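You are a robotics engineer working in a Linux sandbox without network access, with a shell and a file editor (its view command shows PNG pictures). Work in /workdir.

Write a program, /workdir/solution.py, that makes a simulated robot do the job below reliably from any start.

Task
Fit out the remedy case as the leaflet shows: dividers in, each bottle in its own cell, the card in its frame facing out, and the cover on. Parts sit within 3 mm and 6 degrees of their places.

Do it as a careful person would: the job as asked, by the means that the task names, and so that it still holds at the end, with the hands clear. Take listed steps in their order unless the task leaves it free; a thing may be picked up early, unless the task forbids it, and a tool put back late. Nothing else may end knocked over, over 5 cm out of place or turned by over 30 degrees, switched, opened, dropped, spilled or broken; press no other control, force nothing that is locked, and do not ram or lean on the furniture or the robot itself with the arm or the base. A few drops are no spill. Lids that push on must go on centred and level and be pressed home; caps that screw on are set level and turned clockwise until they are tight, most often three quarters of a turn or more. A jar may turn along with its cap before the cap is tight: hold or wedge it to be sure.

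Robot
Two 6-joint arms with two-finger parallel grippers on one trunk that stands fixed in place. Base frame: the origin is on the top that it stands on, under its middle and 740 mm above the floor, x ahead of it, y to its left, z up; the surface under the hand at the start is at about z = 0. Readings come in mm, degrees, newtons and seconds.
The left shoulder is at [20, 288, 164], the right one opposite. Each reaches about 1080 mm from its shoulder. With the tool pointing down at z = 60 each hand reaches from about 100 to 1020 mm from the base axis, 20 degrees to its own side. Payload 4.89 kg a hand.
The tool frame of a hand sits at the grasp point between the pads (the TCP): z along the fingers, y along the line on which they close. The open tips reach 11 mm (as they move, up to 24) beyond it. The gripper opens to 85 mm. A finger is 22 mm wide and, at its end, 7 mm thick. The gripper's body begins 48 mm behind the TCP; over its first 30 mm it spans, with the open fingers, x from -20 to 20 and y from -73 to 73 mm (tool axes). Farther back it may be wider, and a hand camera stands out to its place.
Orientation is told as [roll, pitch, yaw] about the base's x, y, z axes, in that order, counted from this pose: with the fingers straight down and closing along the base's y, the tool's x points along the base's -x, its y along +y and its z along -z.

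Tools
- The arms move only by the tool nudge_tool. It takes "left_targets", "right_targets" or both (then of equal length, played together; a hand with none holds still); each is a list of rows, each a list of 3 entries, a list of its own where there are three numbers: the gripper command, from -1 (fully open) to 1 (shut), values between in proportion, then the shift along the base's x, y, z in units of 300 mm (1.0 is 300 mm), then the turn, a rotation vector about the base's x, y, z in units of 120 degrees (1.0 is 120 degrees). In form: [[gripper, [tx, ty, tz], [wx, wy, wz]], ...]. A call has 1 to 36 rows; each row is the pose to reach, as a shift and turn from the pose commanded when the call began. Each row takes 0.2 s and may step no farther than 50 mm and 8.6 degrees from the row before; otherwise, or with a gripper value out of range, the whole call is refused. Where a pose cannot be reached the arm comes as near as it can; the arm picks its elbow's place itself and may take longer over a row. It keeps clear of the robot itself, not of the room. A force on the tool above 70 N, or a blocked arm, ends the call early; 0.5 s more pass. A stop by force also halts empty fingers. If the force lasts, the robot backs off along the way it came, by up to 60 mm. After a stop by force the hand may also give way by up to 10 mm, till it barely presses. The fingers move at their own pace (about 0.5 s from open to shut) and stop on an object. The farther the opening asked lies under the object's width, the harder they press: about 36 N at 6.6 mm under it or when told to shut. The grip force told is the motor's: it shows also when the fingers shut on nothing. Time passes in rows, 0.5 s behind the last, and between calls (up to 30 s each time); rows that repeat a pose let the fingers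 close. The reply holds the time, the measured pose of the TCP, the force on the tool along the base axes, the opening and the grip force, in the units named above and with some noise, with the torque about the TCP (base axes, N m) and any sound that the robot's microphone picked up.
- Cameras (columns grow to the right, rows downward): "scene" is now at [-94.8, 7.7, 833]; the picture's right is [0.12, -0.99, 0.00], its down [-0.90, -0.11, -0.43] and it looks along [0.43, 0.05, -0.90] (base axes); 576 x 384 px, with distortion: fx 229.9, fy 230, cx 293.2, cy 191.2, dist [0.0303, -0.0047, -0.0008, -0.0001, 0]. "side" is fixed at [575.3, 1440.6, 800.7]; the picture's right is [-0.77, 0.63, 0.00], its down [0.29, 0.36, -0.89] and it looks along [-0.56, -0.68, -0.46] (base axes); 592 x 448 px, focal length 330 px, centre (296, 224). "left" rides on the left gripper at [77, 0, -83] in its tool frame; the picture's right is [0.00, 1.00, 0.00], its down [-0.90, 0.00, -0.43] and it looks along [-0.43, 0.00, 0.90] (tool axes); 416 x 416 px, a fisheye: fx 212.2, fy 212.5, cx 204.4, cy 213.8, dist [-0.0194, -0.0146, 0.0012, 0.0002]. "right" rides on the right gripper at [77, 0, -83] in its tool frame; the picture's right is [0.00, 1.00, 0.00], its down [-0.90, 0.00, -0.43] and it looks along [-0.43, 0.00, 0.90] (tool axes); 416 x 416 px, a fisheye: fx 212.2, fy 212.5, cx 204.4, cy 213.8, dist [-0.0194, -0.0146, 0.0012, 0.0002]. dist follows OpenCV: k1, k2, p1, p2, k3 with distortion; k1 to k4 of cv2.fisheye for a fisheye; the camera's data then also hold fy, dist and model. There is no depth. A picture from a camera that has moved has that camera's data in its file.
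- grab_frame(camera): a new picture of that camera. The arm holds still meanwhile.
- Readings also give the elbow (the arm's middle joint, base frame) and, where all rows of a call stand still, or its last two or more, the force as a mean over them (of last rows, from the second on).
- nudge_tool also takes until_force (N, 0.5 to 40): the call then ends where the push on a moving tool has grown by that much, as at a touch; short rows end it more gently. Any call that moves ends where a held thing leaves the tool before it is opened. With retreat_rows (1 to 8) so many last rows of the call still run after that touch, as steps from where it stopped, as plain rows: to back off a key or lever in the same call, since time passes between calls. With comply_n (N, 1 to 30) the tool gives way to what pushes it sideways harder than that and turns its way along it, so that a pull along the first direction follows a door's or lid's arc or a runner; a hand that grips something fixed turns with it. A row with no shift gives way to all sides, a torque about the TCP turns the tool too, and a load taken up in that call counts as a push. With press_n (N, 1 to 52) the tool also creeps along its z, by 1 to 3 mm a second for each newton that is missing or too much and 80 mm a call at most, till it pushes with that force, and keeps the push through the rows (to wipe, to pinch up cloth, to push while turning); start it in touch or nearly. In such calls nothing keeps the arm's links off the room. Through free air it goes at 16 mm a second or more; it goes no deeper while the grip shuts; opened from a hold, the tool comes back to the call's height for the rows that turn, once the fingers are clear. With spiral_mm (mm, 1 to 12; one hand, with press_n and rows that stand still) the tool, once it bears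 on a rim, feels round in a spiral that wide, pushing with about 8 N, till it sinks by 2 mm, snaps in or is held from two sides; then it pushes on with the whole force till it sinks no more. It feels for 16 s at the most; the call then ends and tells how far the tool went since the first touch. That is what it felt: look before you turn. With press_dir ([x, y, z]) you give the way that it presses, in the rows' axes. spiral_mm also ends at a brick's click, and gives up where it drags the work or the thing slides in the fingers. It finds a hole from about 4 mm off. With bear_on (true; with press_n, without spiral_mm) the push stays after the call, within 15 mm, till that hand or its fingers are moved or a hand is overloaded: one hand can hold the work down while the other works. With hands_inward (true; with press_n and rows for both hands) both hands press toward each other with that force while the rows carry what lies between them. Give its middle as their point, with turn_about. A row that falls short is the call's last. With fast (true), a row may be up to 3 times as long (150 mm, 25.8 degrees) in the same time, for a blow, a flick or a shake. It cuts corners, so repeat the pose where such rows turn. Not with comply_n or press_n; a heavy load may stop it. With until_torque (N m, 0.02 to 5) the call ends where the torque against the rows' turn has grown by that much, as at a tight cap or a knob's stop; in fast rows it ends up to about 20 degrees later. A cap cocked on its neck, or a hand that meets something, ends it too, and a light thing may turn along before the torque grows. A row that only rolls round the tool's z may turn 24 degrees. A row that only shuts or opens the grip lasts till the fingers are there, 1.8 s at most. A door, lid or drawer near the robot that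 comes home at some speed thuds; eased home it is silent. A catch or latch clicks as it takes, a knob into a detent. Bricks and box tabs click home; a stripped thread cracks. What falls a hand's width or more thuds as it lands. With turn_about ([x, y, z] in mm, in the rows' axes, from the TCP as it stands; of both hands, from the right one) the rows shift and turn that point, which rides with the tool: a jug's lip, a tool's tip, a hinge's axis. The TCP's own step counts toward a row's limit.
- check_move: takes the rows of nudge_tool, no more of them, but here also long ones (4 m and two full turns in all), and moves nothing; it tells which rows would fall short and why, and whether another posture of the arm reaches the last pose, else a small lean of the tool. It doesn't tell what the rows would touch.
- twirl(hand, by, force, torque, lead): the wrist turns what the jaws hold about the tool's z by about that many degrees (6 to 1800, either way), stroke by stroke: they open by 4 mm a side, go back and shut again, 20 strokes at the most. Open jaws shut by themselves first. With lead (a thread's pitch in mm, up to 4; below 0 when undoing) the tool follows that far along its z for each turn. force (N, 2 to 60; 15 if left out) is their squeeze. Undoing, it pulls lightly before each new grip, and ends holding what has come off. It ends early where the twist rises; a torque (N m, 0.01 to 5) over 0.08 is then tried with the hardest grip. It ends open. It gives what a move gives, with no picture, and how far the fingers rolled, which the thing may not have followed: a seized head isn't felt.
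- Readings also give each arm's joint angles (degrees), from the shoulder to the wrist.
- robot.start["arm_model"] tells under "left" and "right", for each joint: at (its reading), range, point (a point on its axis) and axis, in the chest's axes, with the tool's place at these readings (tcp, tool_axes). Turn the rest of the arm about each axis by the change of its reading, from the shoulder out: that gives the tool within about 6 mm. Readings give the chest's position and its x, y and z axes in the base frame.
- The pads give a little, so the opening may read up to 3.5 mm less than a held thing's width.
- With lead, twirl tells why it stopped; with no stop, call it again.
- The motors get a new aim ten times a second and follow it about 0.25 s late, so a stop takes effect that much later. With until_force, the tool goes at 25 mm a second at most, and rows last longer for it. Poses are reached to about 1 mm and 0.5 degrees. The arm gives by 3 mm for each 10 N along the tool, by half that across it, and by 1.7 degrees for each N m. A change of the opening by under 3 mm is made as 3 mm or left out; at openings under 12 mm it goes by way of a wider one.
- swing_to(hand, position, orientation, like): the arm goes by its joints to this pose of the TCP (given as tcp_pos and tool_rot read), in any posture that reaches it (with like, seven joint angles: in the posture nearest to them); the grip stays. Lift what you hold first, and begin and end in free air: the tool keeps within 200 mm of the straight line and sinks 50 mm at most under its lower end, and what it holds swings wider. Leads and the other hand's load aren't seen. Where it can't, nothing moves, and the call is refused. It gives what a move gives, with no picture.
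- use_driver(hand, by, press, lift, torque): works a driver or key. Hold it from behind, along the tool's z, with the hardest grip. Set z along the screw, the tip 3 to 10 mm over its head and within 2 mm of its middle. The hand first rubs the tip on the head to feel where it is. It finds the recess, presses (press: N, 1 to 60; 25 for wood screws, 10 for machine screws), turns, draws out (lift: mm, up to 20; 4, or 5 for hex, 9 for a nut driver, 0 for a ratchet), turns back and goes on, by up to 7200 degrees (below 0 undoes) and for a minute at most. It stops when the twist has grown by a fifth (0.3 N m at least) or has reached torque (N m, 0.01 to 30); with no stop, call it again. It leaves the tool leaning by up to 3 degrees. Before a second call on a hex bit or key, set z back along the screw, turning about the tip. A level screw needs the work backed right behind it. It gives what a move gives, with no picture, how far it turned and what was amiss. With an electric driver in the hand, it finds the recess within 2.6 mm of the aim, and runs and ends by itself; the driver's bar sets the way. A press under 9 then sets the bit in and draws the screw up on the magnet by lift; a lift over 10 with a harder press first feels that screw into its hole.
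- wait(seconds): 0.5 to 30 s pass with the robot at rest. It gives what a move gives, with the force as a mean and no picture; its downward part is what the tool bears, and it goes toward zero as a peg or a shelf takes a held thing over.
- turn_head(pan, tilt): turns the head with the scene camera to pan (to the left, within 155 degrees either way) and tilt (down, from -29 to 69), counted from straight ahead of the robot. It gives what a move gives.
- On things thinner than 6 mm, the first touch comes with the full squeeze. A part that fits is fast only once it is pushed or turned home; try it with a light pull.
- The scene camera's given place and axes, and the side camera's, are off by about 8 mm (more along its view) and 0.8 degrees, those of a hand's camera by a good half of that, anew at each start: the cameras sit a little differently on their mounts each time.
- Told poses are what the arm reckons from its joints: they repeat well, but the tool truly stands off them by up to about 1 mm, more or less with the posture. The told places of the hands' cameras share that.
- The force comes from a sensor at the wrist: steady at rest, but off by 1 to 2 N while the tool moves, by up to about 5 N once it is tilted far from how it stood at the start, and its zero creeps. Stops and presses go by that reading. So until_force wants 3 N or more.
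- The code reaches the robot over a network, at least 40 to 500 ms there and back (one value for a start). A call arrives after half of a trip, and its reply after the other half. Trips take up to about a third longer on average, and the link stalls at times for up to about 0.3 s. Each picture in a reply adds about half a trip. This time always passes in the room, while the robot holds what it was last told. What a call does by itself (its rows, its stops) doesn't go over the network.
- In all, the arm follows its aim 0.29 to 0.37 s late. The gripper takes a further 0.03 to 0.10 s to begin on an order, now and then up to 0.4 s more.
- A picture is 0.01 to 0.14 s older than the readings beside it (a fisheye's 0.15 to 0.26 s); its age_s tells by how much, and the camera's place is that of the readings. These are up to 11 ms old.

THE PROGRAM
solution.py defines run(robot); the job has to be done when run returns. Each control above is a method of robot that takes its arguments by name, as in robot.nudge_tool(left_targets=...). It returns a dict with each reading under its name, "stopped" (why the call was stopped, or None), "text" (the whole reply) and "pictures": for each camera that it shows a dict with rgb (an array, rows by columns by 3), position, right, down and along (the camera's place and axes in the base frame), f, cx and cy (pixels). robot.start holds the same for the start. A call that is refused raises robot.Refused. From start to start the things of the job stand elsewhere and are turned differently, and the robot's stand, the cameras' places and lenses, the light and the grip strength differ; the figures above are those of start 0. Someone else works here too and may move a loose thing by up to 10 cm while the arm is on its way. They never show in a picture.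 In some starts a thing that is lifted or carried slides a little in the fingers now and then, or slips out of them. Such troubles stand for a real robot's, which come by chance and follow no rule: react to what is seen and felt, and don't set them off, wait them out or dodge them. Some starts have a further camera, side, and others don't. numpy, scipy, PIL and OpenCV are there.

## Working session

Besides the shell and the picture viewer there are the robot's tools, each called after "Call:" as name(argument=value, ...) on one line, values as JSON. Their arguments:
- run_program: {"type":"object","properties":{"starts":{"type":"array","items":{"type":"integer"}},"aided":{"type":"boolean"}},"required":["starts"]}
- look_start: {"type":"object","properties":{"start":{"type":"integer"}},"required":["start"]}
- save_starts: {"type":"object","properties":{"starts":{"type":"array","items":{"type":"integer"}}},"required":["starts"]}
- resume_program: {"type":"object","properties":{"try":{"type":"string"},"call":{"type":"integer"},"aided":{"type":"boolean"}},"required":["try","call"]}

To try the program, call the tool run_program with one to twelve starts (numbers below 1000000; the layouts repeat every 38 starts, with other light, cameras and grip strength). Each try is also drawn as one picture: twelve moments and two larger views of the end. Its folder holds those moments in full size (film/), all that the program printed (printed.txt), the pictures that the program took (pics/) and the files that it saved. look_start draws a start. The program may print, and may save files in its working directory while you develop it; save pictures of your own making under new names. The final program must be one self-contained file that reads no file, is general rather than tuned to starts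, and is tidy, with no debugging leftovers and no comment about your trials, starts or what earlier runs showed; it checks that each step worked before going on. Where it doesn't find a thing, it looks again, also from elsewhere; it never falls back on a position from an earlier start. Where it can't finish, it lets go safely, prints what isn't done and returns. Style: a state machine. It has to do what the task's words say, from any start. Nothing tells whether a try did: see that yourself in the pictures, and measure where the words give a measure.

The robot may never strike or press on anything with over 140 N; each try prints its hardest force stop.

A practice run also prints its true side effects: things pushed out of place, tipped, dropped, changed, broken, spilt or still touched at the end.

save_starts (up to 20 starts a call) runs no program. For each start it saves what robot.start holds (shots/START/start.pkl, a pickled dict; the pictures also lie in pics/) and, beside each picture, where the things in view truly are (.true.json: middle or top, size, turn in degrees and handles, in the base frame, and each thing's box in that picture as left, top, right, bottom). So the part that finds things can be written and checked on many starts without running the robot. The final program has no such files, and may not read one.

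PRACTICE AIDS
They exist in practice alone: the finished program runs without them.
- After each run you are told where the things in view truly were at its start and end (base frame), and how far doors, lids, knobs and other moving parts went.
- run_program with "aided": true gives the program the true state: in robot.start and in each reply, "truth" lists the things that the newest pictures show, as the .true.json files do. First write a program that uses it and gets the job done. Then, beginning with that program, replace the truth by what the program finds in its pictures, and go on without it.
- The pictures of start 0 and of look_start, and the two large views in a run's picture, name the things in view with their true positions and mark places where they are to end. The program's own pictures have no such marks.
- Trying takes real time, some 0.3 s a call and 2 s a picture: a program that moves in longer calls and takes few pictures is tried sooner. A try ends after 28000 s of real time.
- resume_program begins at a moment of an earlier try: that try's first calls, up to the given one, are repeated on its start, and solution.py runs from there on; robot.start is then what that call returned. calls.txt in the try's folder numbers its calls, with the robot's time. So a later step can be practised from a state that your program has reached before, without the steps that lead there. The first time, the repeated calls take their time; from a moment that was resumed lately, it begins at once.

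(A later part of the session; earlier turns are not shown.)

View /workdir/v/a.png

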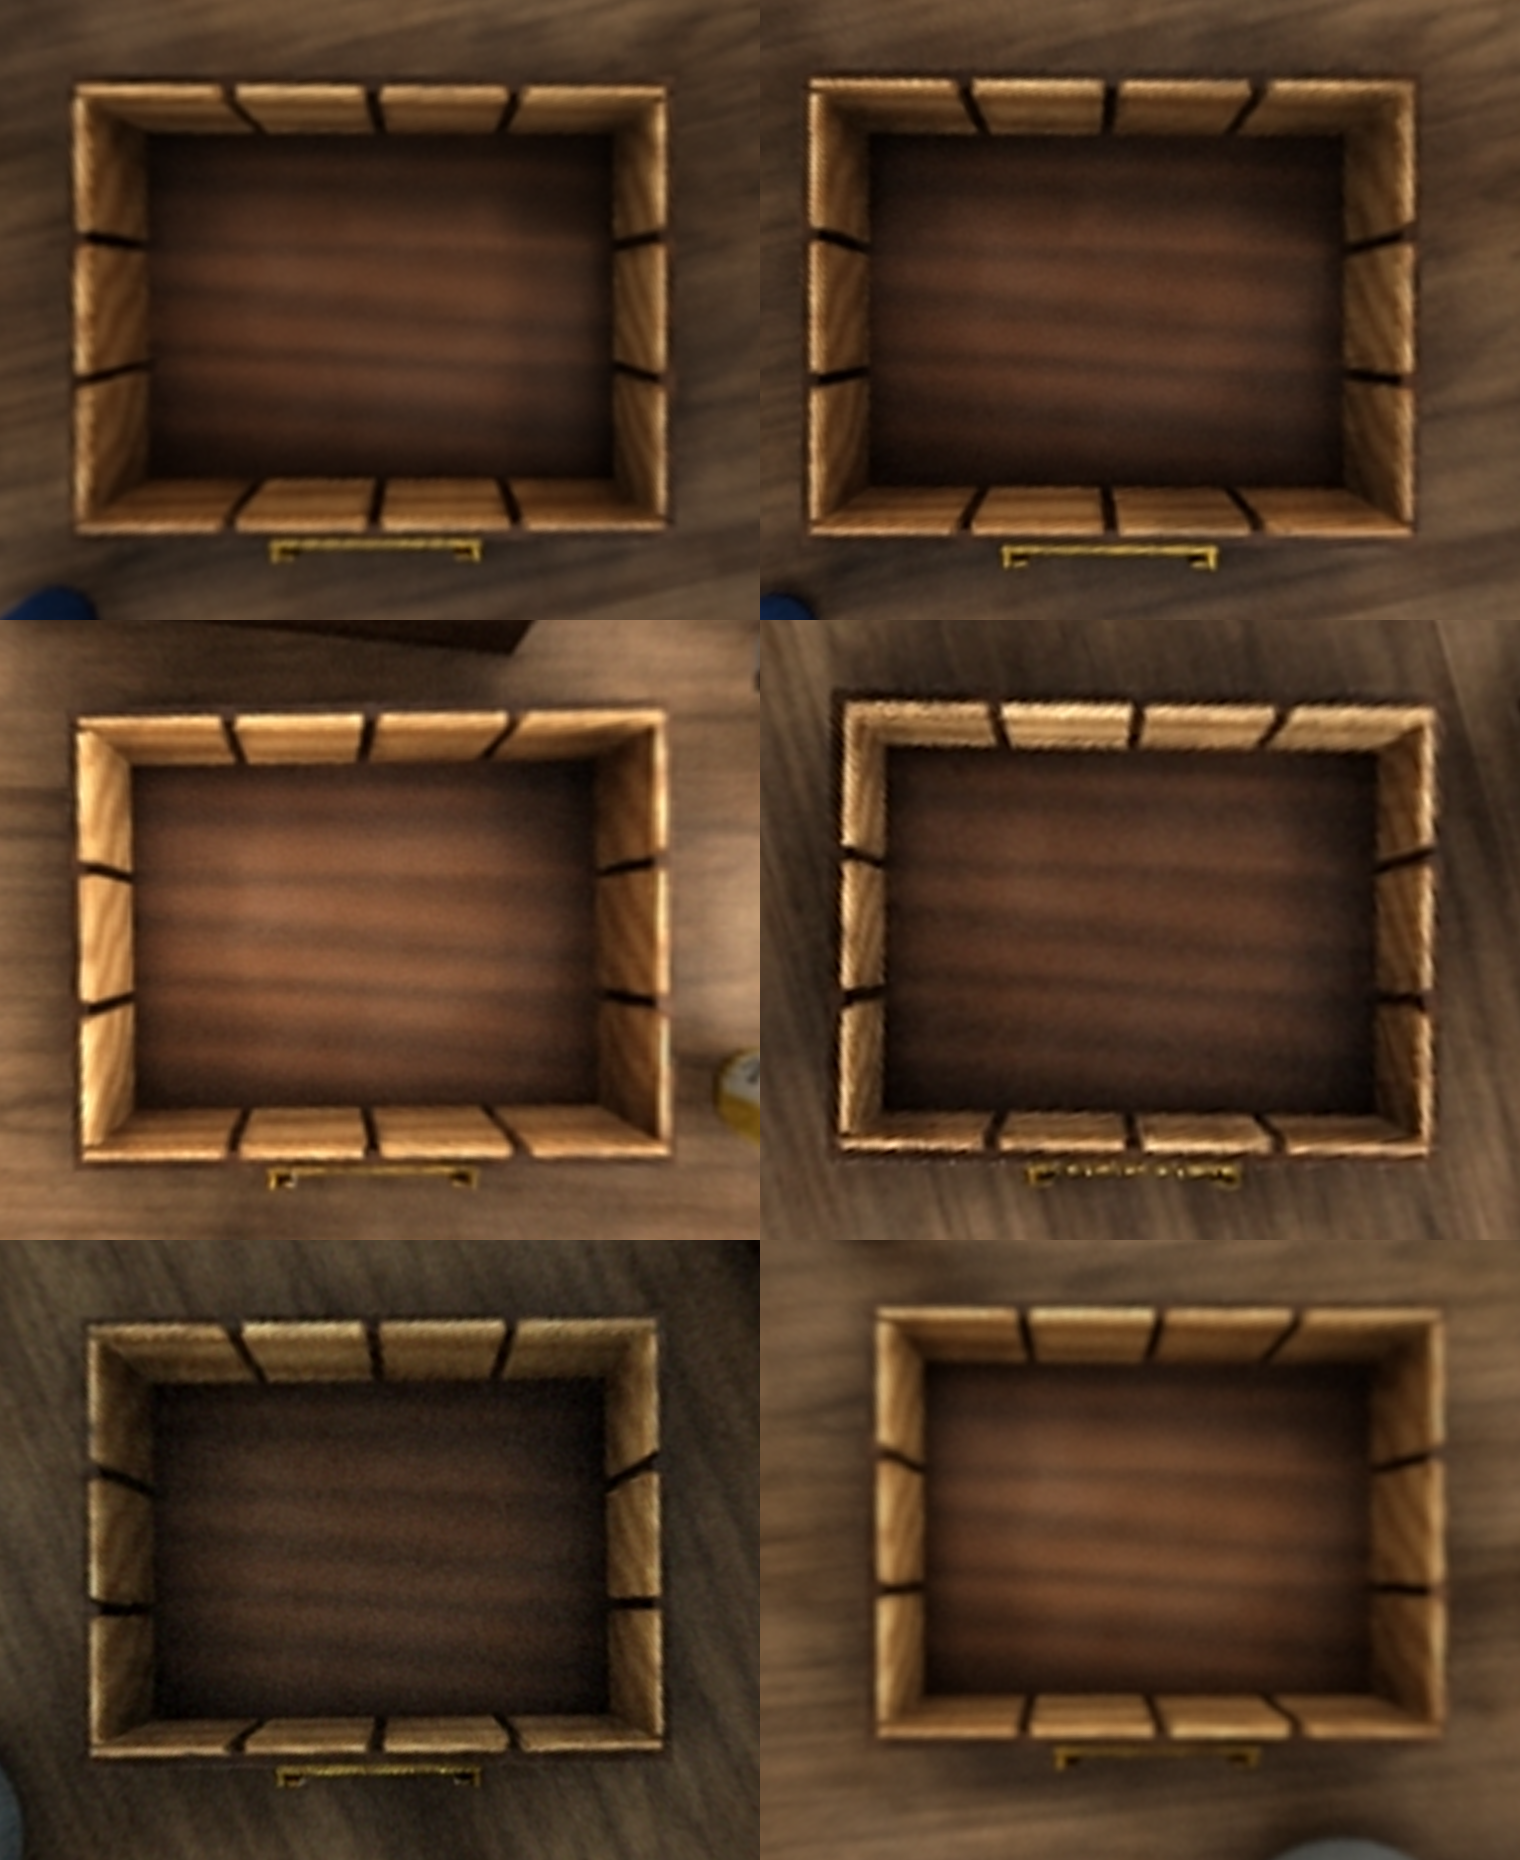

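```bash
mkdir -p /workdir/src; cd /workdir/src; cat > a_head.py <<'E'
"""Fits out the remedy case: dividers, bottles, card and cover.

All seeing is done with the two hand cameras, by fitting models of the parts to the pictures.
Lengths are in mm, angles in degrees, poses are 4 x 4 matrices in the base frame.
"""
import itertools
from dataclasses import dataclass, field

import cv2
import numpy as np
from scipy import ndimage
from scipy.optimize import least_squares
from scipy.spatial.transform import Rotation


# ---------------------------------------------------------------- geometry

def frame(x=0.0, y=0.0, z=0.0, yaw=0.0, pitch=0.0, roll=0.0):
    pose = np.eye(4)
    pose[:3, :3] = Rotation.from_euler("xyz", [roll, pitch, yaw], degrees=True).as_matrix()
    pose[:3, 3] = x, y, z
    return pose


def small_move(step):
    """The pose of a shift (first three numbers) and a rotation vector (last three)."""
    pose = np.eye(4)
    pose[:3, :3] = Rotation.from_rotvec(step[3:6], degrees=True).as_matrix()
    pose[:3, 3] = step[:3]
    return pose


def shifted(pose, shift):
    moved = pose.copy()
    moved[:3, 3] += shift
    return moved


def apply(pose, points):
    return np.asarray(points, float) @ pose[:3, :3].T + pose[:3, 3]


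def turn_between(start, end):
    return Rotation.from_matrix(end[:3, :3] @ start[:3, :3].T).as_rotvec(degrees=True)


def yaw_of(pose):
    """Heading of a pose, taken from its y axis so that a pitch does not affect it."""
    return np.degrees(np.arctan2(-pose[0, 1], pose[1, 1]))


def tilt_of(pose):
    return np.degrees(np.arccos(np.clip(pose[2, 2], -1, 1)))


def wrap(angle):
    return (angle + 180) % 360 - 180


def unit(vectors):
    return vectors / (np.linalg.norm(vectors, axis=-1, keepdims=True) + 1e-12)


inverse = np.linalg.inv
norm = np.linalg.norm


class Solid:
    """A thing made of boxes: (x0, x1, y0, y1, z0, z1, tone of the top, tone of the sides)."""

    def __init__(self, boxes, background=2.5):
        self.boxes = [tuple(box) for box in boxes]
        table = np.array(self.boxes, float)
        self.low = np.minimum(table[:, 0:6:2], table[:, 1:6:2])
        self.high = np.maximum(table[:, 0:6:2], table[:, 1:6:2])
        self.tones = table[:, 6:8]
        self.background = background

    def cast(self, origin, rays):
        """For each ray, the multiple of it at which it meets the solid, and the tone there."""
        with np.errstate(divide="ignore", invalid="ignore"):
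            first = (self.low - origin)[None] / rays[:, None]
            second = (self.high - origin)[None] / rays[:, None]
        entries = np.minimum(first, second)
        enter, leave = entries.max(2), np.maximum(first, second).min(2)
        enter = np.where((enter <= leave) & (enter > 0), enter, np.inf)
        rows, box = np.arange(len(rays)), enter.argmin(1)
        on_side = entries[rows, box].argmax(1) != 2
        reach = enter[rows, box]
        return reach, np.where(np.isfinite(reach), self.tones[box, on_side.astype(int)], self.background)

    def edge_points(self, spacing):
        """Points along all edges of the boxes, and the edges' directions."""
        points, directions = [], []
        for low, high in zip(self.low, self.high):
            for axis in range(3):
                length = high[axis] - low[axis]
                count = max(1, round(length / spacing))
                along = low[axis] + (np.arange(count) + 0.5) * length / count
                others = [other for other in range(3) if other != axis]
                for corner in itertools.product(*[(low[other], high[other]) for other in others]):
                    line = np.empty((count, 3))
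                    line[:, axis], line[:, others] = along, corner
                    points.append(line)
                    directions.append(np.tile(np.eye(3)[axis], (count, 1)))
        return np.concatenate(points), np.concatenate(directions)


E
cat > b_parts.py <<'E'
# ---------------------------------------------------------------- the parts

PALE, WALNUT, BRASS = (5.0, 4.0), (2.0, 1.0), (4.5, 3.5)
FLOOR_Z, WALL_Z, LINER_Z = 8.0, 40.0, 48.0
LONG_SLOTS, SHORT_SLOTS = (22.0, -22.0), (0.0, 44.0, -44.0)


def between_slots(end, slots, width):
    """The stretches from -end to end that remain when slots of that width are cut out."""
    cuts = [-end] + [slot + side * width / 2 for slot in sorted(slots) for side in (-1, 1)] + [end]
    return list(zip(cuts[::2], cuts[1::2]))


def case_boxes():
    """The case: x to the right and y to the back as seen from its card frame, z up from the table."""
    boxes = [(-96, 96, -74, 74, 0, FLOOR_Z, 1.5, 1.0)]
    for side in (-1, 1):
        boxes += [(-96, 96, side * 68, side * 74, 0, WALL_Z, *WALNUT),
                  (side * 90, side * 96, -74, 74, 0, WALL_Z, *WALNUT),
                  (side * 31, side * 33, -74, -81, 2, 37.5, *BRASS),
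                  (side * 25, side * 33, -79.2, -81, 2, 37.5, *BRASS)]
        for z0, z1, width, trim in ((FLOOR_Z, WALL_Z, 4.6, 0.0), (WALL_Z, LINER_Z, 5.4, 0.5)):
            boxes += [(x0, x1, side * 64, side * (68 - trim), z0, z1, *PALE)
                      for x0, x1 in between_slots(90 - trim, SHORT_SLOTS, width)]
            boxes += [(side * 86, side * (90 - trim), y0, y1, z0, z1, *PALE)
                      for y0, y1 in between_slots(68 - trim, LONG_SLOTS, width)]
    return boxes + [(-33, 33, -74, -76.2, 2, 37.5, *BRASS)]


E
cat > d_vision.py <<'E'
# ---------------------------------------------------------------- seeing

class View:
    """One picture of a hand camera. `camera` is its pose: x right, y down, z along the view."""

    def __init__(self, picture, camera, tool, opening):
        self.rgb = np.asarray(picture["rgb"], np.float32)
        self.focal = np.array([picture["f"], picture.get("fy", picture["f"])], float)
        self.centre = np.array([picture["cx"], picture["cy"]], float)
        self.distortion = np.array(picture["dist"], float)
        self.camera = camera
        self.screens = [(gripper_solid(opening + 0.0, margin=3.0), tool)]
        paleness = self.rgb @ np.float32([0.6, 0.7, -0.3])
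        self.shade = np.sqrt(np.maximum(paleness, 0) + 4) / np.sqrt(np.median(paleness[200:380, 90:320]) + 4)

    @property
    def origin(self):
        return self.camera[:3, 3]

    def lens(self, angle):
        return np.polyval(np.r_[self.distortion[::-1], 1], angle ** 2)

    def project(self, points, camera=None):
        camera = self.camera if camera is None else camera
        local = (np.asarray(points, float) - camera[:3, 3]) @ camera[:3, :3]
        radius = np.hypot(local[..., 0], local[..., 1]) + 1e-9
        angle = np.minimum(np.arctan2(radius, local[..., 2]), 1.5)
        return local[..., :2] * (angle * self.lens(angle) / radius)[..., None] * self.focal + self.centre

    def rays(self, pixels):
        plane = (np.asarray(pixels, float) - self.centre) / self.focal
        angle = bent = np.minimum(norm(plane, axis=-1), 1.25)
        for _ in range(8):
            angle = bent / self.lens(angle)
        local = np.concatenate([unit(plane) * np.sin(angle)[..., None], np.cos(angle)[..., None]], -1)
        return local @ self.camera[:3, :3].T

    def on_plane(self, pixels, z):
        rays = self.rays(pixels)
        return self.origin + rays * ((z - self.origin[2]) / np.minimum(rays[..., 2], -1e-3))[..., None]

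    def sample(self, image, pixels):
        grid = np.float32(pixels).reshape(-1, pixels.shape[-2], 2)
        values = cv2.remap(image, grid[..., 0], grid[..., 1], cv2.INTER_CUBIC, borderMode=cv2.BORDER_REPLICATE)
        return values.reshape(pixels.shape[:-1] + image.shape[2:])

    def shows(self, points):
        """Which points lie inside the picture with nothing known in front of them."""
        pixels = self.project(points)
        seen = (norm(pixels - self.centre, axis=1) < 225) & (pixels > 5).all(1)
        seen &= (pixels < np.array(self.rgb.shape[1::-1]) - 6).all(1)
        for solid, pose in self.screens:
            back = inverse(pose)
            origin = apply(back, self.origin)
            seen &= solid.cast(origin, apply(back, points) - origin)[0] > 1
        return seen


def match_edges(view, solid, pose, search):
    """Looks for the solid's outlines within `search` pixels of where they should appear.

    Gives the model points, the pixels found, the normals in the picture and the edges' strengths.
    """
    points, directions = solid.edge_points(spacing=4.0)
    origin = apply(inverse(pose), view.origin)
    rays = points - origin
    aside = unit(np.cross(rays, directions)) * 0.003 * norm(rays, axis=1, keepdims=True)
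    (reach_a, tone_a), (reach_b, tone_b) = solid.cast(origin, rays + aside), solid.cast(origin, rays - aside)
    keep = (abs(tone_a - tone_b) >= 1.5) & (solid.cast(origin, rays)[0] > 0.995)
    keep &= (np.minimum(reach_a, reach_b) < 1.05) & (norm(np.cross(unit(rays), directions), axis=1) > 0.25)
    keep[keep] = view.shows(apply(pose, points[keep]))
    points, directions = points[keep], directions[keep]
    if not len(points):
        return points, np.empty((0, 2)), np.empty((0, 2)), np.empty(0)
    to_bright = aside[keep] * np.sign(tone_a - tone_b)[keep, None]
    pixels = view.project(apply(pose, points))
    tangents = unit(view.project(apply(pose, points + directions * 0.1)) - pixels)
    normals = tangents[:, ::-1] * [1, -1]
    normals *= np.sign(((view.project(apply(pose, points + to_bright)) - pixels) * normals).sum(1))[:, None]

    steps = np.arange(-search - 1.5, search + 1.51, 0.25)
    lines = pixels[:, None] + steps[None, :, None] * normals[:, None]
    profile = np.mean([view.sample(view.shade, lines + side * tangents[:, None]) for side in (-1, 0, 1)], 0)
    slope = ndimage.gaussian_filter1d(profile, 2.5, axis=1, order=1, mode="nearest") * 4
    inner = slope[:, 1:-1]
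    is_peak = (inner >= slope[:, :-2]) & (inner > slope[:, 2:]) & (abs(steps[1:-1]) <= search)
    best = (is_peak * inner * np.exp(-0.5 * (steps[1:-1] / search) ** 2)).argmax(1)
    rows = np.arange(len(points))
    before, peak, after = slope[rows, best], slope[rows, best + 1], slope[rows, best + 2]
    offset = steps[best + 1] + 0.25 * np.clip((after - before) / (4 * peak - 2 * before - 2 * after + 1e-9), -1, 1)
    return points, pixels + offset[:, None] * normals, normals, np.maximum(peak, 0) * is_peak[rows, best]


ON_TABLE = (30, 30, 0, 0, 0, 20)


@dataclass
class Fit:
    pose: np.ndarray
    quality: float
    count: int
    mount: np.ndarray


def fit_solid(views, solid, pose, freedom=ON_TABLE, searches=(8, 4, 2, 2), mount_freedom=(0,) * 6):
    """Moves a solid until its outlines agree with the pictures.

    `freedom` tells how far the pose may be off along and about its own axes, `mount_freedom` the
    same for the camera on the hand. The quality is the share of the outline that was found.
    """
    spread = np.r_[freedom, mount_freedom, 0.5]
    free = spread > 0
    values = np.zeros(13)
    told = [view.camera for view in views]
    for search in searches:
        matches = []
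        for view, camera in zip(views, told):
            view.camera = camera @ small_move(values[6:12])
            matches.append(match_edges(view, solid, pose @ small_move(values), search))
            view.camera = camera
        strengths = np.concatenate([match[3] for match in matches])
        if len(strengths) < 8:
            return Fit(pose, 0.0, len(strengths), np.eye(4))
        weights = np.clip(strengths / 0.06, 0, 1)

        def misses(guess):
            values[free] = guess
            moved, mount = pose @ small_move(values), small_move(values[6:12])
            return values[12] + np.concatenate([
                ((view.project(apply(moved, points), camera @ mount) - found) * normals).sum(1)
                for view, camera, (points, found, normals, _) in zip(views, told, matches)])

        def costs(guess):
            scale = search / 5
            miss = misses(guess)
            softened = np.sign(miss) * scale * np.sqrt(np.log1p((miss / scale) ** 2))
            return np.r_[softened * weights, guess / spread[free]]

        miss = misses(least_squares(costs, values[free], diff_step=None, x_scale=1.0, max_nfev=12).x)
    quality = float(np.mean((abs(miss) < 1.0) * np.clip(strengths / 0.04, 0, 1)))
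    return Fit(pose @ small_move(values), quality, len(miss), small_move(values[6:12]))


E
cat > c_gripper.py <<'E'
# ---------------------------------------------------------------- the gripper

# A hand's pose is that of its TCP with z up along the wrist, x away from the camera and y along
# the line on which the fingers close; with no yaw, pitch or roll the fingers point straight down.
CAMERA_PLACE = np.array([-77.0, 0.0, 82.6])


def tip_depth(opening):
    """How far the finger tips reach beyond the TCP."""
    return float(np.interp(opening, [0, 20, 42, 64, 85], [24, 24, 22, 18, 11]))


def gripper_solid(opening, margin=0.0):
    half, tip = opening / 2, -tip_depth(opening)
    boxes = [(-22, 22, -42, 42, 48, 130)]
    for side in (-1, 1):
        boxes += [(-11, 11, side * half, side * (half + 6.5), tip, tip + 10),
                  (-11, 11, side * half, side * (half + 11.5), tip + 10, tip + 42),
                  (-20, 20, side * half, side * (half + 31), tip + 42, tip + 66),
                  (-20, 20, side * min(half, 12), side * (61 + half / 3), tip + 66, 85)]
    grown = [(min(x) - margin, max(x) + margin, min(y) - margin, max(y) + margin, z[0] - margin, z[1], 0, 0)
             for x, y, z in ((box[0:2], box[2:4], box[4:6]) for box in boxes)]
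    return Solid(grown)


E
cat > /workdir/dev/lib.py <<'E'
import glob,pickle,sys,time,json,os
import numpy as np
np.set_printoptions(precision=2,suppress=True,linewidth=200)
_src=''.join(open(f).read() for f in sorted(glob.glob('/workdir/src/[a-y]_*.py')))
open('/tmp/whole.py','w').write(_src); sys.path.insert(0,'/tmp')
from whole import *
from PIL import Image
def load(f): return pickle.load(open(f,'rb'))
def save(im,f): Image.fromarray(np.ascontiguousarray(np.clip(im,0,255).astype(np.uint8))).save(f)
def tile(ims,cols):
    ims=[i if i.ndim==3 else np.dstack([i]*3) for i in ims]
    h=max(i.shape[0] for i in ims); w=max(i.shape[1] for i in ims)
    M=np.zeros((h*((len(ims)+cols-1)//cols),w*cols,3),np.uint8)
    for j,i in enumerate(ims): M[(j//cols)*h:(j//cols)*h+i.shape[0],(j%cols)*w:(j%cols)*w+i.shape[1]]=np.clip(i,0,255)
    return M
def campose(d):
    c=np.eye(4); u,_,vt=np.linalg.svd(np.array([d['right'],d['down'],d['along']],float).T); c[:3,:3]=u@vt; c[:3,3]=d['position']; return c
def dataview(s,n,mount=None):
    m=load(f'/workdir/runs/008_start{s}/meta.pkl'); d=load(f'/workdir/runs/008_start{s}/{n}.pkl')
    h,(p,R),o=m['reads'][n]; tool=np.eye(4); tool[:3,:3]=R@np.diag([-1.,1,-1]); tool[:3,3]=p
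    bias=np.mean([np.array(load(f'/workdir/runs/008_start{s}/{k}.pkl')['position'])-r[1][0]-r[1][1]@[77,0,-82.6] for k,r in m['reads'].items() if r[0]==h],0)
    c=shifted(campose(d),-bias)
    return View(d,c if mount is None else c@mount,tool,o)
def truth(s): return load(f'/workdir/runs/008_start{s}/meta.pkl')['truth']
def truecase(s):
    t=truth(s)[0]; return frame(*t['centre'][:2],0,t['yaw'])@frame(0,4)
def xyy(T): return np.array([T[0,3],T[1,3],yaw_of(T)])
def six(T): return np.r_[T[:3,3],Rotation.from_matrix(T[:3,:3]).as_rotvec(degrees=True)]
def overlay(v,solid,pose,k=4,size=None,pad=14):
    pts,found,n,st=match_edges(v,solid,pose,2)
    im=cv2.resize(v.rgb,None,fx=k,fy=k,interpolation=cv2.INTER_CUBIC); im=np.clip(im*(200/np.percentile(im,99)),0,255).astype(np.uint8)
    px=v.project(apply(pose,pts))
    for p,q,s in zip(px,found,st):
        ok=s>0.03 and norm(p-q)<1
        cv2.circle(im,tuple(np.round((p+0.5)*k-0.5).astype(int)),1,(0,255,255) if ok else (255,0,255),-1)
    c=v.project(apply(pose,np.r_[solid.low,solid.high])) if not len(px) else px
    a=np.maximum((c.min(0)-pad)*k,0).astype(int); b=((c.max(0)+pad)*k).astype(int)
    return np.rot90(im[a[1]:b[1],a[0]:b[0]],2)
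STARTS=[1,3,5,14,16,20,22,23,24,35]
E
cd /workdir/dev; cat > t8.py <<'E'
from lib import *
case=Solid(case_boxes()); ims=[]; M={}
for s in STARTS:
    for h in 'LR':
        vs=[dataview(s,f'{h}_c{i}') for i in range(3)]
        t=time.time()
        f=fit_solid(vs,case,truecase(s),searches=(10,6,3,2,2),mount_freedom=(5,5,5,1,1,1))
        t=time.time()-t
        M[s,h]=f.mount
        for v in vs: v.camera=v.camera@f.mount
        e=[fit_solid([v],case,f.pose,searches=(2,2)) for v in vs]
        print(s,h,six(inverse(truecase(s))@f.pose)[[0,1,5]],six(f.mount),'q%.2f'%f.quality,f.count,'%.1fs'%t,*[six(inverse(f.pose)@x.pose)[[0,1,5]] for x in e])
        if s in(5,24) and h=='L': ims+=[overlay(v,case,f.pose,3) for v in vs[:2]]
pickle.dump(M,open('mounts.pkl','wb'))
save(tile(ims,2),'../v/a.png')
E
python3 t8.py
```

```text
1 L [-0.61 -1.2  -0.16] [ 4.23 -8.06  6.84  0.1   0.28  0.02] q0.93 1696 1.7s [0.07 0.04 0.05] [ 0.04 -0.12  0.01] [-0.07  0.02 -0.05]
1 R [-0.15 -0.48  0.76] [-3.07 -0.91 -1.03 -0.47  0.46 -0.38] q0.94 1693 1.6s [0.06 0.02 0.02] [ 0.02 -0.12  0.02] [-0.07  0.06 -0.04]
3 L [-0.12  0.09  0.14] [-0.75  4.38 -1.16 -0.05  0.76  0.42] q0.90 1760 1.6s [-0.01 -0.04  0.02] [-0.1   0.07 -0.02] [ 0.05 -0.   -0.  ]
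3 R [-0.63  0.29  0.21] [ 0.06 -0.76 -5.52  0.19 -0.48 -0.18] q0.87 1681 1.5s [0.   0.   0.02] [-0.04 -0.05 -0.04] [0.02 0.05 0.02]
5 L [-0.4  -0.73 -0.04] [-3.77  0.19 -0.64  0.53  0.27  0.19] q0.91 1718 1.5s [0.03 0.01 0.01] [-0.02 -0.04  0.02] [-0.01  0.01 -0.02]
5 R [ 0.18 -0.04 -0.15] [ 0.34  5.64  7.42 -0.24  0.08  0.02] q0.92 1777 1.3s [ 0.02 -0.04 -0.03] [-0.12  0.04  0.02] [0.05 0.02 0.01]
14 L [-0.66 -0.74 -0.31] [ 1.04  2.44  0.12 -0.05  0.33 -0.04] q0.93 1711 1.4s [-0.05  0.03  0.03] [ 0.17  0.02 -0.06] [-0.05 -0.04 -0.  ]
14 R [ 0.57 -0.55 -0.94] [ 2.3  -2.98 -3.1   0.69 -0.26  0.54] q0.89 1603 1.2s [-0.04  0.01  0.09] [ 0.09 -0.   -0.04] [-0.09  0.02 -0.14]
16 L [ 0.14 -0.35  0.16] [ 1.57  2.17  2.11 -0.53  0.06 -0.03] q0.91 1702 1.2s [-0.04 -0.03 -0.  ] [-0.06  0.11 -0.08] [ 0.05 -0.01  0.03]
16 R [ 0.37 -0.88  0.26] [ 3.65 -2.31  5.48  0.1   0.18 -0.05] q0.91 1748 1.2s [-0.01 -0.03  0.03] [-0.07  0.09 -0.04] [ 0.06 -0.01 -0.02]
20 L [-0.59 -0.48 -0.24] [ 3.48 -0.23 -8.15 -0.05  0.08 -0.  ] q0.91 1660 1.4s [-0.    0.    0.02] [ 0.01 -0.01 -0.02] [-0.02 -0.   -0.03]
20 R [ 0.65 -0.15 -0.41] [1.07 2.75 7.02 0.18 0.12 0.66] q0.89 1716 1.5s [0.02 0.01 0.08] [-0.02 -0.07 -0.05] [-0.03  0.03 -0.06]
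22 L [ 0.91 -0.9  -0.15] [ 0.85  2.37  7.22 -0.12 -0.4  -0.18] q0.92 1771 1.5s [0.01 0.02 0.08] [ 0.03 -0.04  0.01] [-0.   -0.   -0.08]
22 R [ 0.64 -0.23 -0.08] [ -4.1   -4.44 -10.46  -0.46   0.01   0.01] q0.92 1681 1.4s [0.03 0.03 0.03] [ 0.01 -0.1  -0.05] [-0.06  0.01  0.  ]
23 L [-0.52 -0.49 -0.22] [-2.14 -3.61 -7.39 -0.24  0.02 -0.11] q0.93 1728 1.2s [-0.05 -0.07 -0.02] [-0.09  0.17  0.01] [ 0.11 -0.02  0.01]
23 R [-0.55 -0.29 -0.46] [ -2.09   1.56 -11.77  -0.27   0.54   0.26] q0.93 1724 1.4s [-0.01 -0.02  0.01] [-0.03  0.05 -0.  ] [0.03 0.   0.01]
24 L [ 0.41 -0.52  0.7 ] [ 4.62  2.87 -0.21  0.36  0.18  0.01] q0.92 1740 1.3s [-0.01  0.02 -0.01] [ 0.08 -0.02  0.05] [-0.02 -0.02 -0.02]
24 R [ 0.88 -1.34  0.46] [-0.86 -6.48 -6.65  0.45 -0.09  0.02] q0.94 1701 1.1s [-0.05 -0.01  0.03] [ 0.02  0.07 -0.01] [ 0.02 -0.03 -0.02]
35 L [-0.65 -1.47  0.6 ] [-2.21 -0.98 -7.89 -0.63  0.15  0.13] q0.92 1693 1.1s [0.03 0.01 0.04] [-0.04 -0.09 -0.07] [-0.04  0.03 -0.03]
35 R [ 0.6  -0.25  0.25] [ 1.94  3.18  2.28  0.05  0.01 -0.05] q0.90 1738 1.4s [0.02 0.01 0.01] [-0.04 -0.05 -0.01] [-0.01  0.02 -0.01]
```

View /workdir/v/a.png

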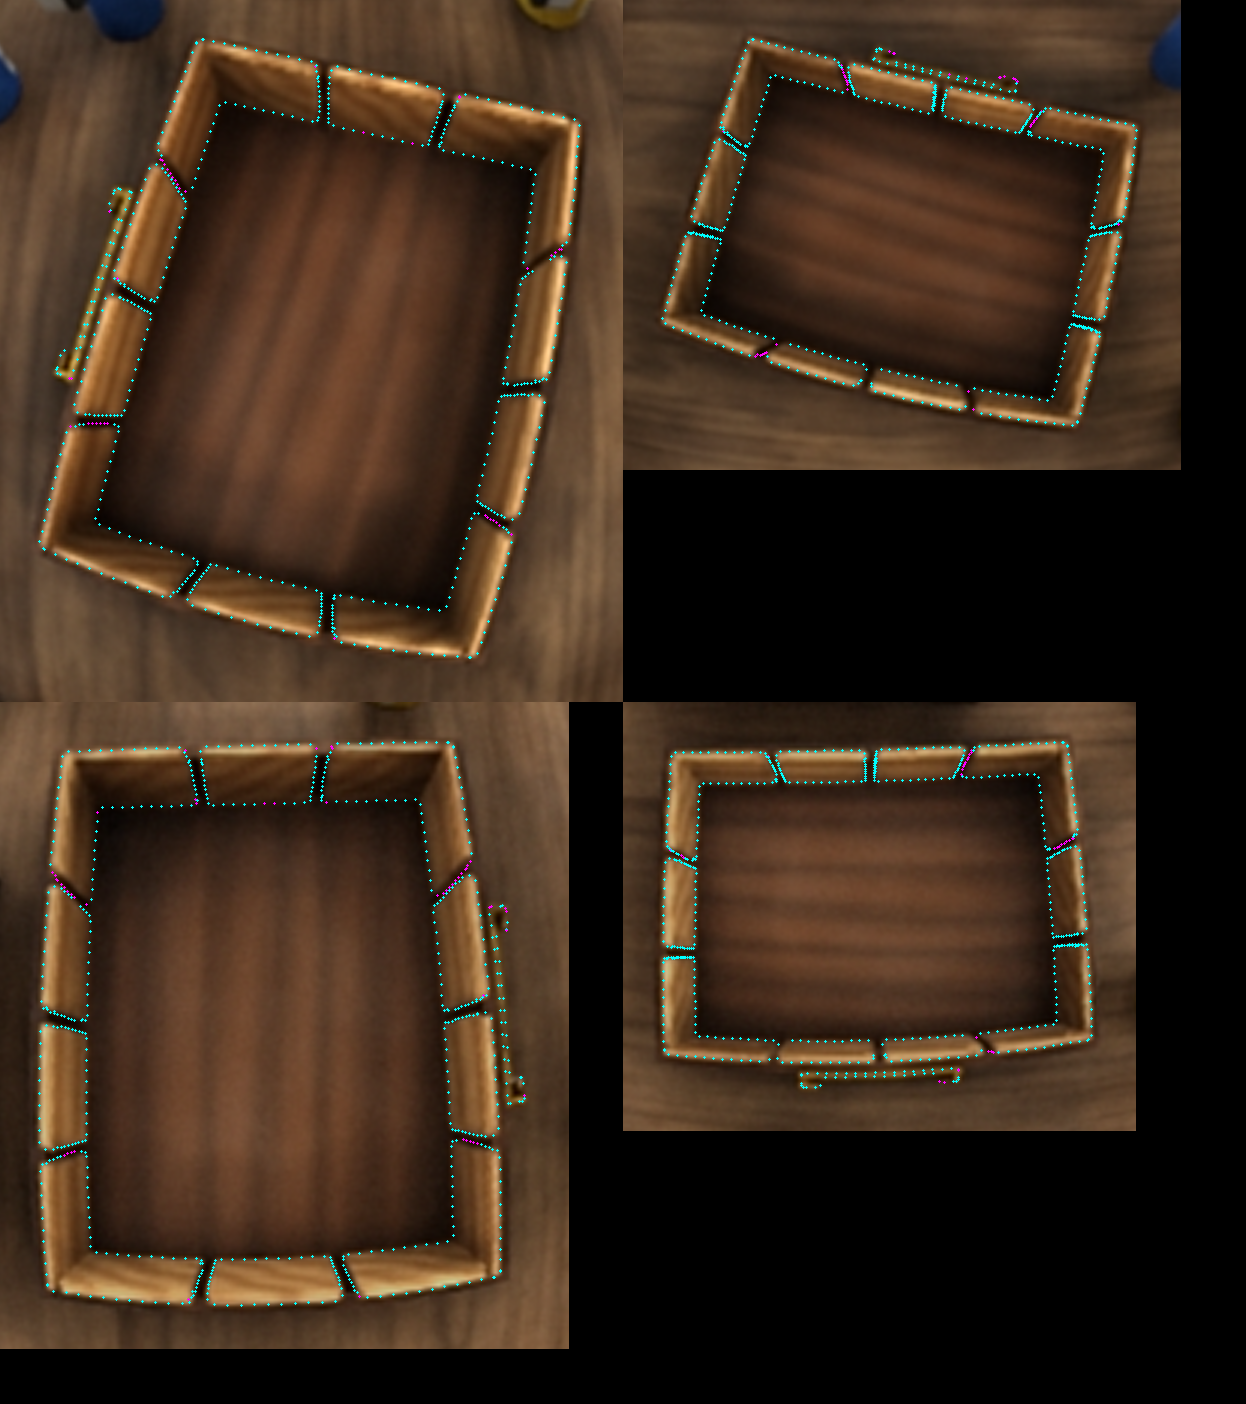

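```bash
cd /workdir/src; cat > b_parts.py <<'E'
# ---------------------------------------------------------------- the parts

PALE, WALNUT, BRASS, SHADOW = (5.0, 4.0), (2.0, 1.0), (4.5, 3.5), (0.5, 0.5)
FLOOR_Z, WALL_Z, LINER_Z = 8.0, 40.0, 48.0
LONG_SLOTS, SHORT_SLOTS = (22.0, -22.0), (0.0, 44.0, -44.0)
LONG, SHORT, DIVIDER_HEIGHT = 179.0, 135.0, 32.0
RACK_Z, RACK_PITCH = 6.0, 36.0
CARD_WIDTH, CARD_HEIGHT = 60.0, 40.0
COVER_HEIGHT, KNOB_RADIUS, KNOB_TOP = 80.0, 12.5, 102.0


def between_slots(end, slots, width):
    """The stretches from -end to end that remain when slots of that width are cut out."""
    cuts = [-end] + [slot + side * width / 2 for slot in sorted(slots) for side in (-1, 1)] + [end]
    return list(zip(cuts[::2], cuts[1::2]))


def moved_boxes(boxes, place):
    """The boxes at a place that is turned by a multiple of 90 degrees."""
    return [(*apply(place, np.reshape(box[:6], (3, 2)).T).T.round(6).ravel(), *box[6:]) for box in boxes]


def case_boxes():
    """The case: x to the right and y to the back as seen from its card frame, z up from the table."""
    boxes = [(-96, 96, -74, 74, 0, FLOOR_Z, 1.5, 1.0), (-33, 33, -74, -76.2, 2, 37.5, *BRASS)]
    for side in (-1, 1):
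        boxes += [(-96, 96, side * 68, side * 74, 0, WALL_Z, *WALNUT),
                  (side * 90, side * 96, -74, 74, 0, WALL_Z, *WALNUT),
                  (side * 31, side * 33, -74, -81, 2, 37.5, *BRASS),
                  (side * 25, side * 33, -79.2, -81, 2, 37.5, *BRASS),
                  (-89, 89, side * 64.1, side * 68, FLOOR_Z, WALL_Z - 0.5, *SHADOW),
                  (side * 86.1, side * 90, -67, 67, FLOOR_Z, WALL_Z - 0.5, *SHADOW)]
        for z0, z1, width, trim in ((FLOOR_Z, WALL_Z, 4.6, 0.0), (WALL_Z, LINER_Z, 5.4, 0.5)):
            boxes += [(x0, x1, side * 64, side * (68 - trim), z0, z1, *PALE)
                      for x0, x1 in between_slots(90 - trim, SHORT_SLOTS, width)]
            boxes += [(side * 86, side * (90 - trim), y0, y1, z0, z1, *PALE)
                      for y0, y1 in between_slots(68 - trim, LONG_SLOTS, width)]
    return boxes


def divider_boxes(length):
    """A divider: x along it, z up from its lower edge."""
    middle, tones = DIVIDER_HEIGHT / 2, (5.5, 4.0)
    if length == LONG:
        return [(-length / 2, length / 2, -2, 2, 0, middle, 3.5, 4.0)] + [
            (x0, x1, -2, 2, middle, DIVIDER_HEIGHT, *tones) for x0, x1 in between_slots(length / 2, SHORT_SLOTS, 5.4)]
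    return [(-length / 2, length / 2, -2, 2, middle, DIVIDER_HEIGHT, *tones)] + [
        (x0, x1, -2, 2, 0, middle, *tones) for x0, x1 in between_slots(length / 2, LONG_SLOTS, 4.6)]


def card_boxes():
    """The card: x along it, z up from its lower edge, the print toward -y."""
    return [(-CARD_WIDTH / 2, CARD_WIDTH / 2, -1, 1, 0, CARD_HEIGHT, 5.5, 5.0)]


def cover_boxes():
    return [(-96, 96, -74, 74, 0, COVER_HEIGHT, 2.8, 0.8)]


# Where the parts stand in the rack, whose y axis runs from the card to the long dividers.
RACK_PLACES = [frame(0, RACK_PITCH * index, RACK_Z) for index in (2, 1, 0, -1, -2, -3)]


def rack_boxes():
    return [(-50, 50, -120, 84, 0, RACK_Z, 2.6, 2.0)] + [(side * 16, side * 28, -120, 84, RACK_Z, 16, 3.0, 2.0) for side in (-1, 1)]


E
cd /workdir/dev; cat > t9.py <<'E'
from lib import *
M=load('mounts.pkl')
case=Solid(case_boxes()); ims=[]
for s in STARTS[:3]:
    for h in 'L':
        vs=[dataview(s,f'{h}_c{i}') for i in range(3)]
        f=fit_solid(vs,case,truecase(s),searches=(10,6,3,2,2),mount_freedom=(5,5,5,1,1,1))
        print(s,h,six(inverse(truecase(s))@f.pose)[[0,1,5]],six(f.mount),'q%.2f'%f.quality,f.count)
parts=[divider_boxes(LONG)]*2+[divider_boxes(SHORT)]*3+[card_boxes()]
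rack=Solid(rack_boxes()+sum([moved_boxes(b,p) for b,p in zip(parts,RACK_PLACES)],[]))
for s in STARTS:
    t=truth(s)[5]; T=frame(*t['centre'][:2],0,t['yaw'])
    vs=[dataview(s,n,M[s,'L']) for n in ('L_r0','L_r1','L_s0')]
    f=fit_solid(vs[:2],rack,T,searches=(6,3,2,2))
    print(s,six(inverse(T)@f.pose)[[0,1,5]],'q%.2f'%f.quality,f.count,*[six(inverse(f.pose)@fit_solid([v],rack,f.pose,searches=(2,2)).pose)[[0,1,5]] for v in vs])
    for v in vs[:2]:
        print('    ',*[six(inverse(f.pose@p)@fit_solid([v],Solid(b),f.pose@p,searches=(2,2)).pose)[[0,1,5]] for b,p in zip(parts,RACK_PLACES)])
    if s in(5,24): ims+=[overlay(v,rack,f.pose,3) for v in vs[:2]]
save(tile(ims,2),'../v/a.png')
E
python3 t9.py
```

```text
1 L [-0.62 -1.21 -0.13] [ 4.22 -8.02  6.9   0.11  0.29  0.01] q0.95 2154
3 L [-0.13  0.09  0.13] [-0.67  4.5  -1.1  -0.03  0.73  0.44] q0.95 2136
5 L [-0.39 -0.76 -0.03] [-3.77  0.23 -0.63  0.54  0.27  0.2 ] q0.95 2170
1 [ 0.7  -0.14 -0.39] q0.86 1249 [-0.11 -0.1   0.04] [ 0.12  0.1  -0.04] [ 0.14  0.62 -0.09]
     [-0.12  0.39 -0.23] [0.64 0.12 0.  ] [ 0.09 -0.11 -0.02] [-0.21 -0.29  0.06] [-0.12 -0.57  0.04] [-0.93 -1.96 -0.21]
     [ 0.42  0.48 -0.12] [ 0.22  0.53 -0.28] [-0.35  0.28 -0.04] [ 0.52  0.11 -0.05] [-0.25 -0.09 -0.01] [-0.69 -1.18 -0.02]
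3 [-0.25 -0.41 -0.09] q0.90 925 [-0.07 -0.03 -0.07] [0.04 0.02 0.08] [ 0.23 -0.43  0.01]
     [-0.13  0.26 -0.07] [ 0.25  0.09 -0.11] [-0.05 -0.12 -0.06] [-0.35 -0.26 -0.03] [-0.49 -0.32 -0.08] [-0.49 -1.58 -0.65]
     [-0.05  0.32 -0.02] [ 0.14  0.37 -0.21] [-0.08  0.21  0.03] [ 0.17 -0.07 -0.09] [ 0.01 -0.23 -0.04] [-0.49 -1.24 -0.38]
5 [-0.41  0.44 -0.03] q0.88 1206 [-0.   -0.06 -0.  ] [-0.02  0.1   0.02] [ 0.79 -0.97  0.05]
     [-0.84  0.12 -0.16] [ 0.37  0.01 -0.02] [ 0.05 -0.26  0.12] [-0.12 -0.17 -0.03] [-0.33 -0.09 -0.01] [-0.69 -1.69  0.04]
     [-0.15  0.16 -0.04] [ 0.18  0.22 -0.18] [0.51 0.05 0.02] [ 0.21 -0.11 -0.02] [ 0.19 -0.08 -0.03] [-0.59 -1.22  0.16]
14 [ 1.53 -0.76  0.31] q0.88 961 [-0.05  0.14 -0.02] [ 0.1  -0.21  0.01] [-0.23 -0.59 -0.01]
     [ 0.5   0.59 -0.15] [-0.07  0.17  0.03] [-0.08  0.17 -0.02] [-0.2   0.09 -0.13] [-0.13 -0.06 -0.22] [-0.61 -1.27 -0.25]
     [0.16 0.11 0.07] [ 0.46  0.17 -0.22] [-0.52  0.02 -0.07] [ 0.11 -0.24 -0.07] [ 0.11 -0.48 -0.14] [-0.83 -1.5  -0.35]
16 [0.63 0.05 0.51] q0.88 1069 [-0.03 -0.1   0.02] [-0.03  0.06 -0.02] [-0.44  0.38  0.06]
     [ 0.21  0.26 -0.16] [ 0.25  0.09 -0.02] [ 0.06 -0.13  0.03] [-0.27 -0.29  0.04] [-0.3  -0.43 -0.04] [-0.64 -1.84 -0.43]
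     [-0.02  0.39 -0.1 ] [ 0.04  0.41 -0.24] [-0.82  0.27 -0.12] [-0.02 -0.09 -0.02] [-0.01 -0.26 -0.01] [-1.02 -1.29 -0.21]
20 [ 1.03 -0.    0.26] q0.91 1193 [ 0.08 -0.19 -0.02] [-0.11  0.22 -0.01] [0.41 0.22 0.08]
     [-0.14  0.03  0.03] [ 0.25 -0.11 -0.06] [-0.05 -0.34  0.05] [-0.28 -0.49  0.1 ] [ 0.04 -0.58  0.03] [-0.6  -1.73  0.06]
     [-0.21  0.51  0.06] [ 0.08  0.5  -0.1 ] [-0.53  0.37 -0.14] [0.43 0.12 0.06] [-0.21 -0.02  0.06] [-0.67 -0.85  0.17]
22 [ 0.83  0.05 -0.68] q0.87 964 [-0.15  0.03 -0.01] [ 0.22 -0.02 -0.  ] [ 0.76 -0.49 -0.04]
     [ 0.18  0.43 -0.15] [ 0.21  0.3  -0.1 ] [-0.06 -0.09  0.01] [-0.37 -0.22  0.05] [-0.4  -0.43 -0.05] [-0.61 -1.79 -0.38]
     [ 0.14  0.39 -0.08] [ 0.35  0.36 -0.16] [-0.51  0.12 -0.06] [ 0.07 -0.25  0.04] [ 0.08 -0.41 -0.03] [-0.47 -1.5  -0.05]
23 [0.8  0.52 0.55] q0.90 983 [ 0.3   0.11 -0.04] [-0.26 -0.09  0.01] [-0.42 -0.13 -0.04]
     [ 0.48  0.38 -0.2 ] [-0.02  0.4  -0.09] [ 0.53 -0.06  0.09] [-0.06 -0.13  0.08] [ 0.16 -0.31  0.04] [-0.85 -1.74  0.46]
     [-0.2   0.11 -0.13] [ 0.08  0.17 -0.15] [-0.73  0.08 -0.11] [ 0.27 -0.35  0.06] [-0.13 -0.47  0.02] [-1.32 -1.52  0.31]
24 [ 0.51 -0.99  0.6 ] q0.85 1193 [ 0.17 -0.12 -0.05] [-0.2   0.16  0.08] [0.63 1.23 0.11]
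     [ 0.23  0.34 -0.13] [ 0.4 -0.1 -0.1] [-0.5  -0.13  0.08] [-0.33 -0.24  0.03] [ 0.27 -0.34  0.03] [-0.71 -2.03 -0.26]
     [-0.28  0.32  0.04] [ 0.01  0.47 -0.17] [-1.14  0.35 -0.1 ] [-0.2   0.08  0.11] [0.09 0.08 0.06] [-0.62 -1.04 -0.  ]
35 [ 0.24 -1.26  0.7 ] q0.85 1199 [ 0.08 -0.12  0.04] [-0.04  0.04 -0.04] [-0.03  0.68 -0.07]
     [ 0.19  0.49 -0.26] [-0.05  0.06  0.01] [ 0.13 -0.23  0.02] [ 0.05 -0.39 -0.02] [ 0.12 -0.73 -0.04] [-0.92 -2.38 -0.12]
     [ 0.24  0.35 -0.23] [ 0.18  0.44 -0.34] [-0.22  0.31 -0.14] [ 0.04 -0.1  -0.07] [-0.16 -0.31 -0.04] [-1.12 -1.47 -0.04]
```

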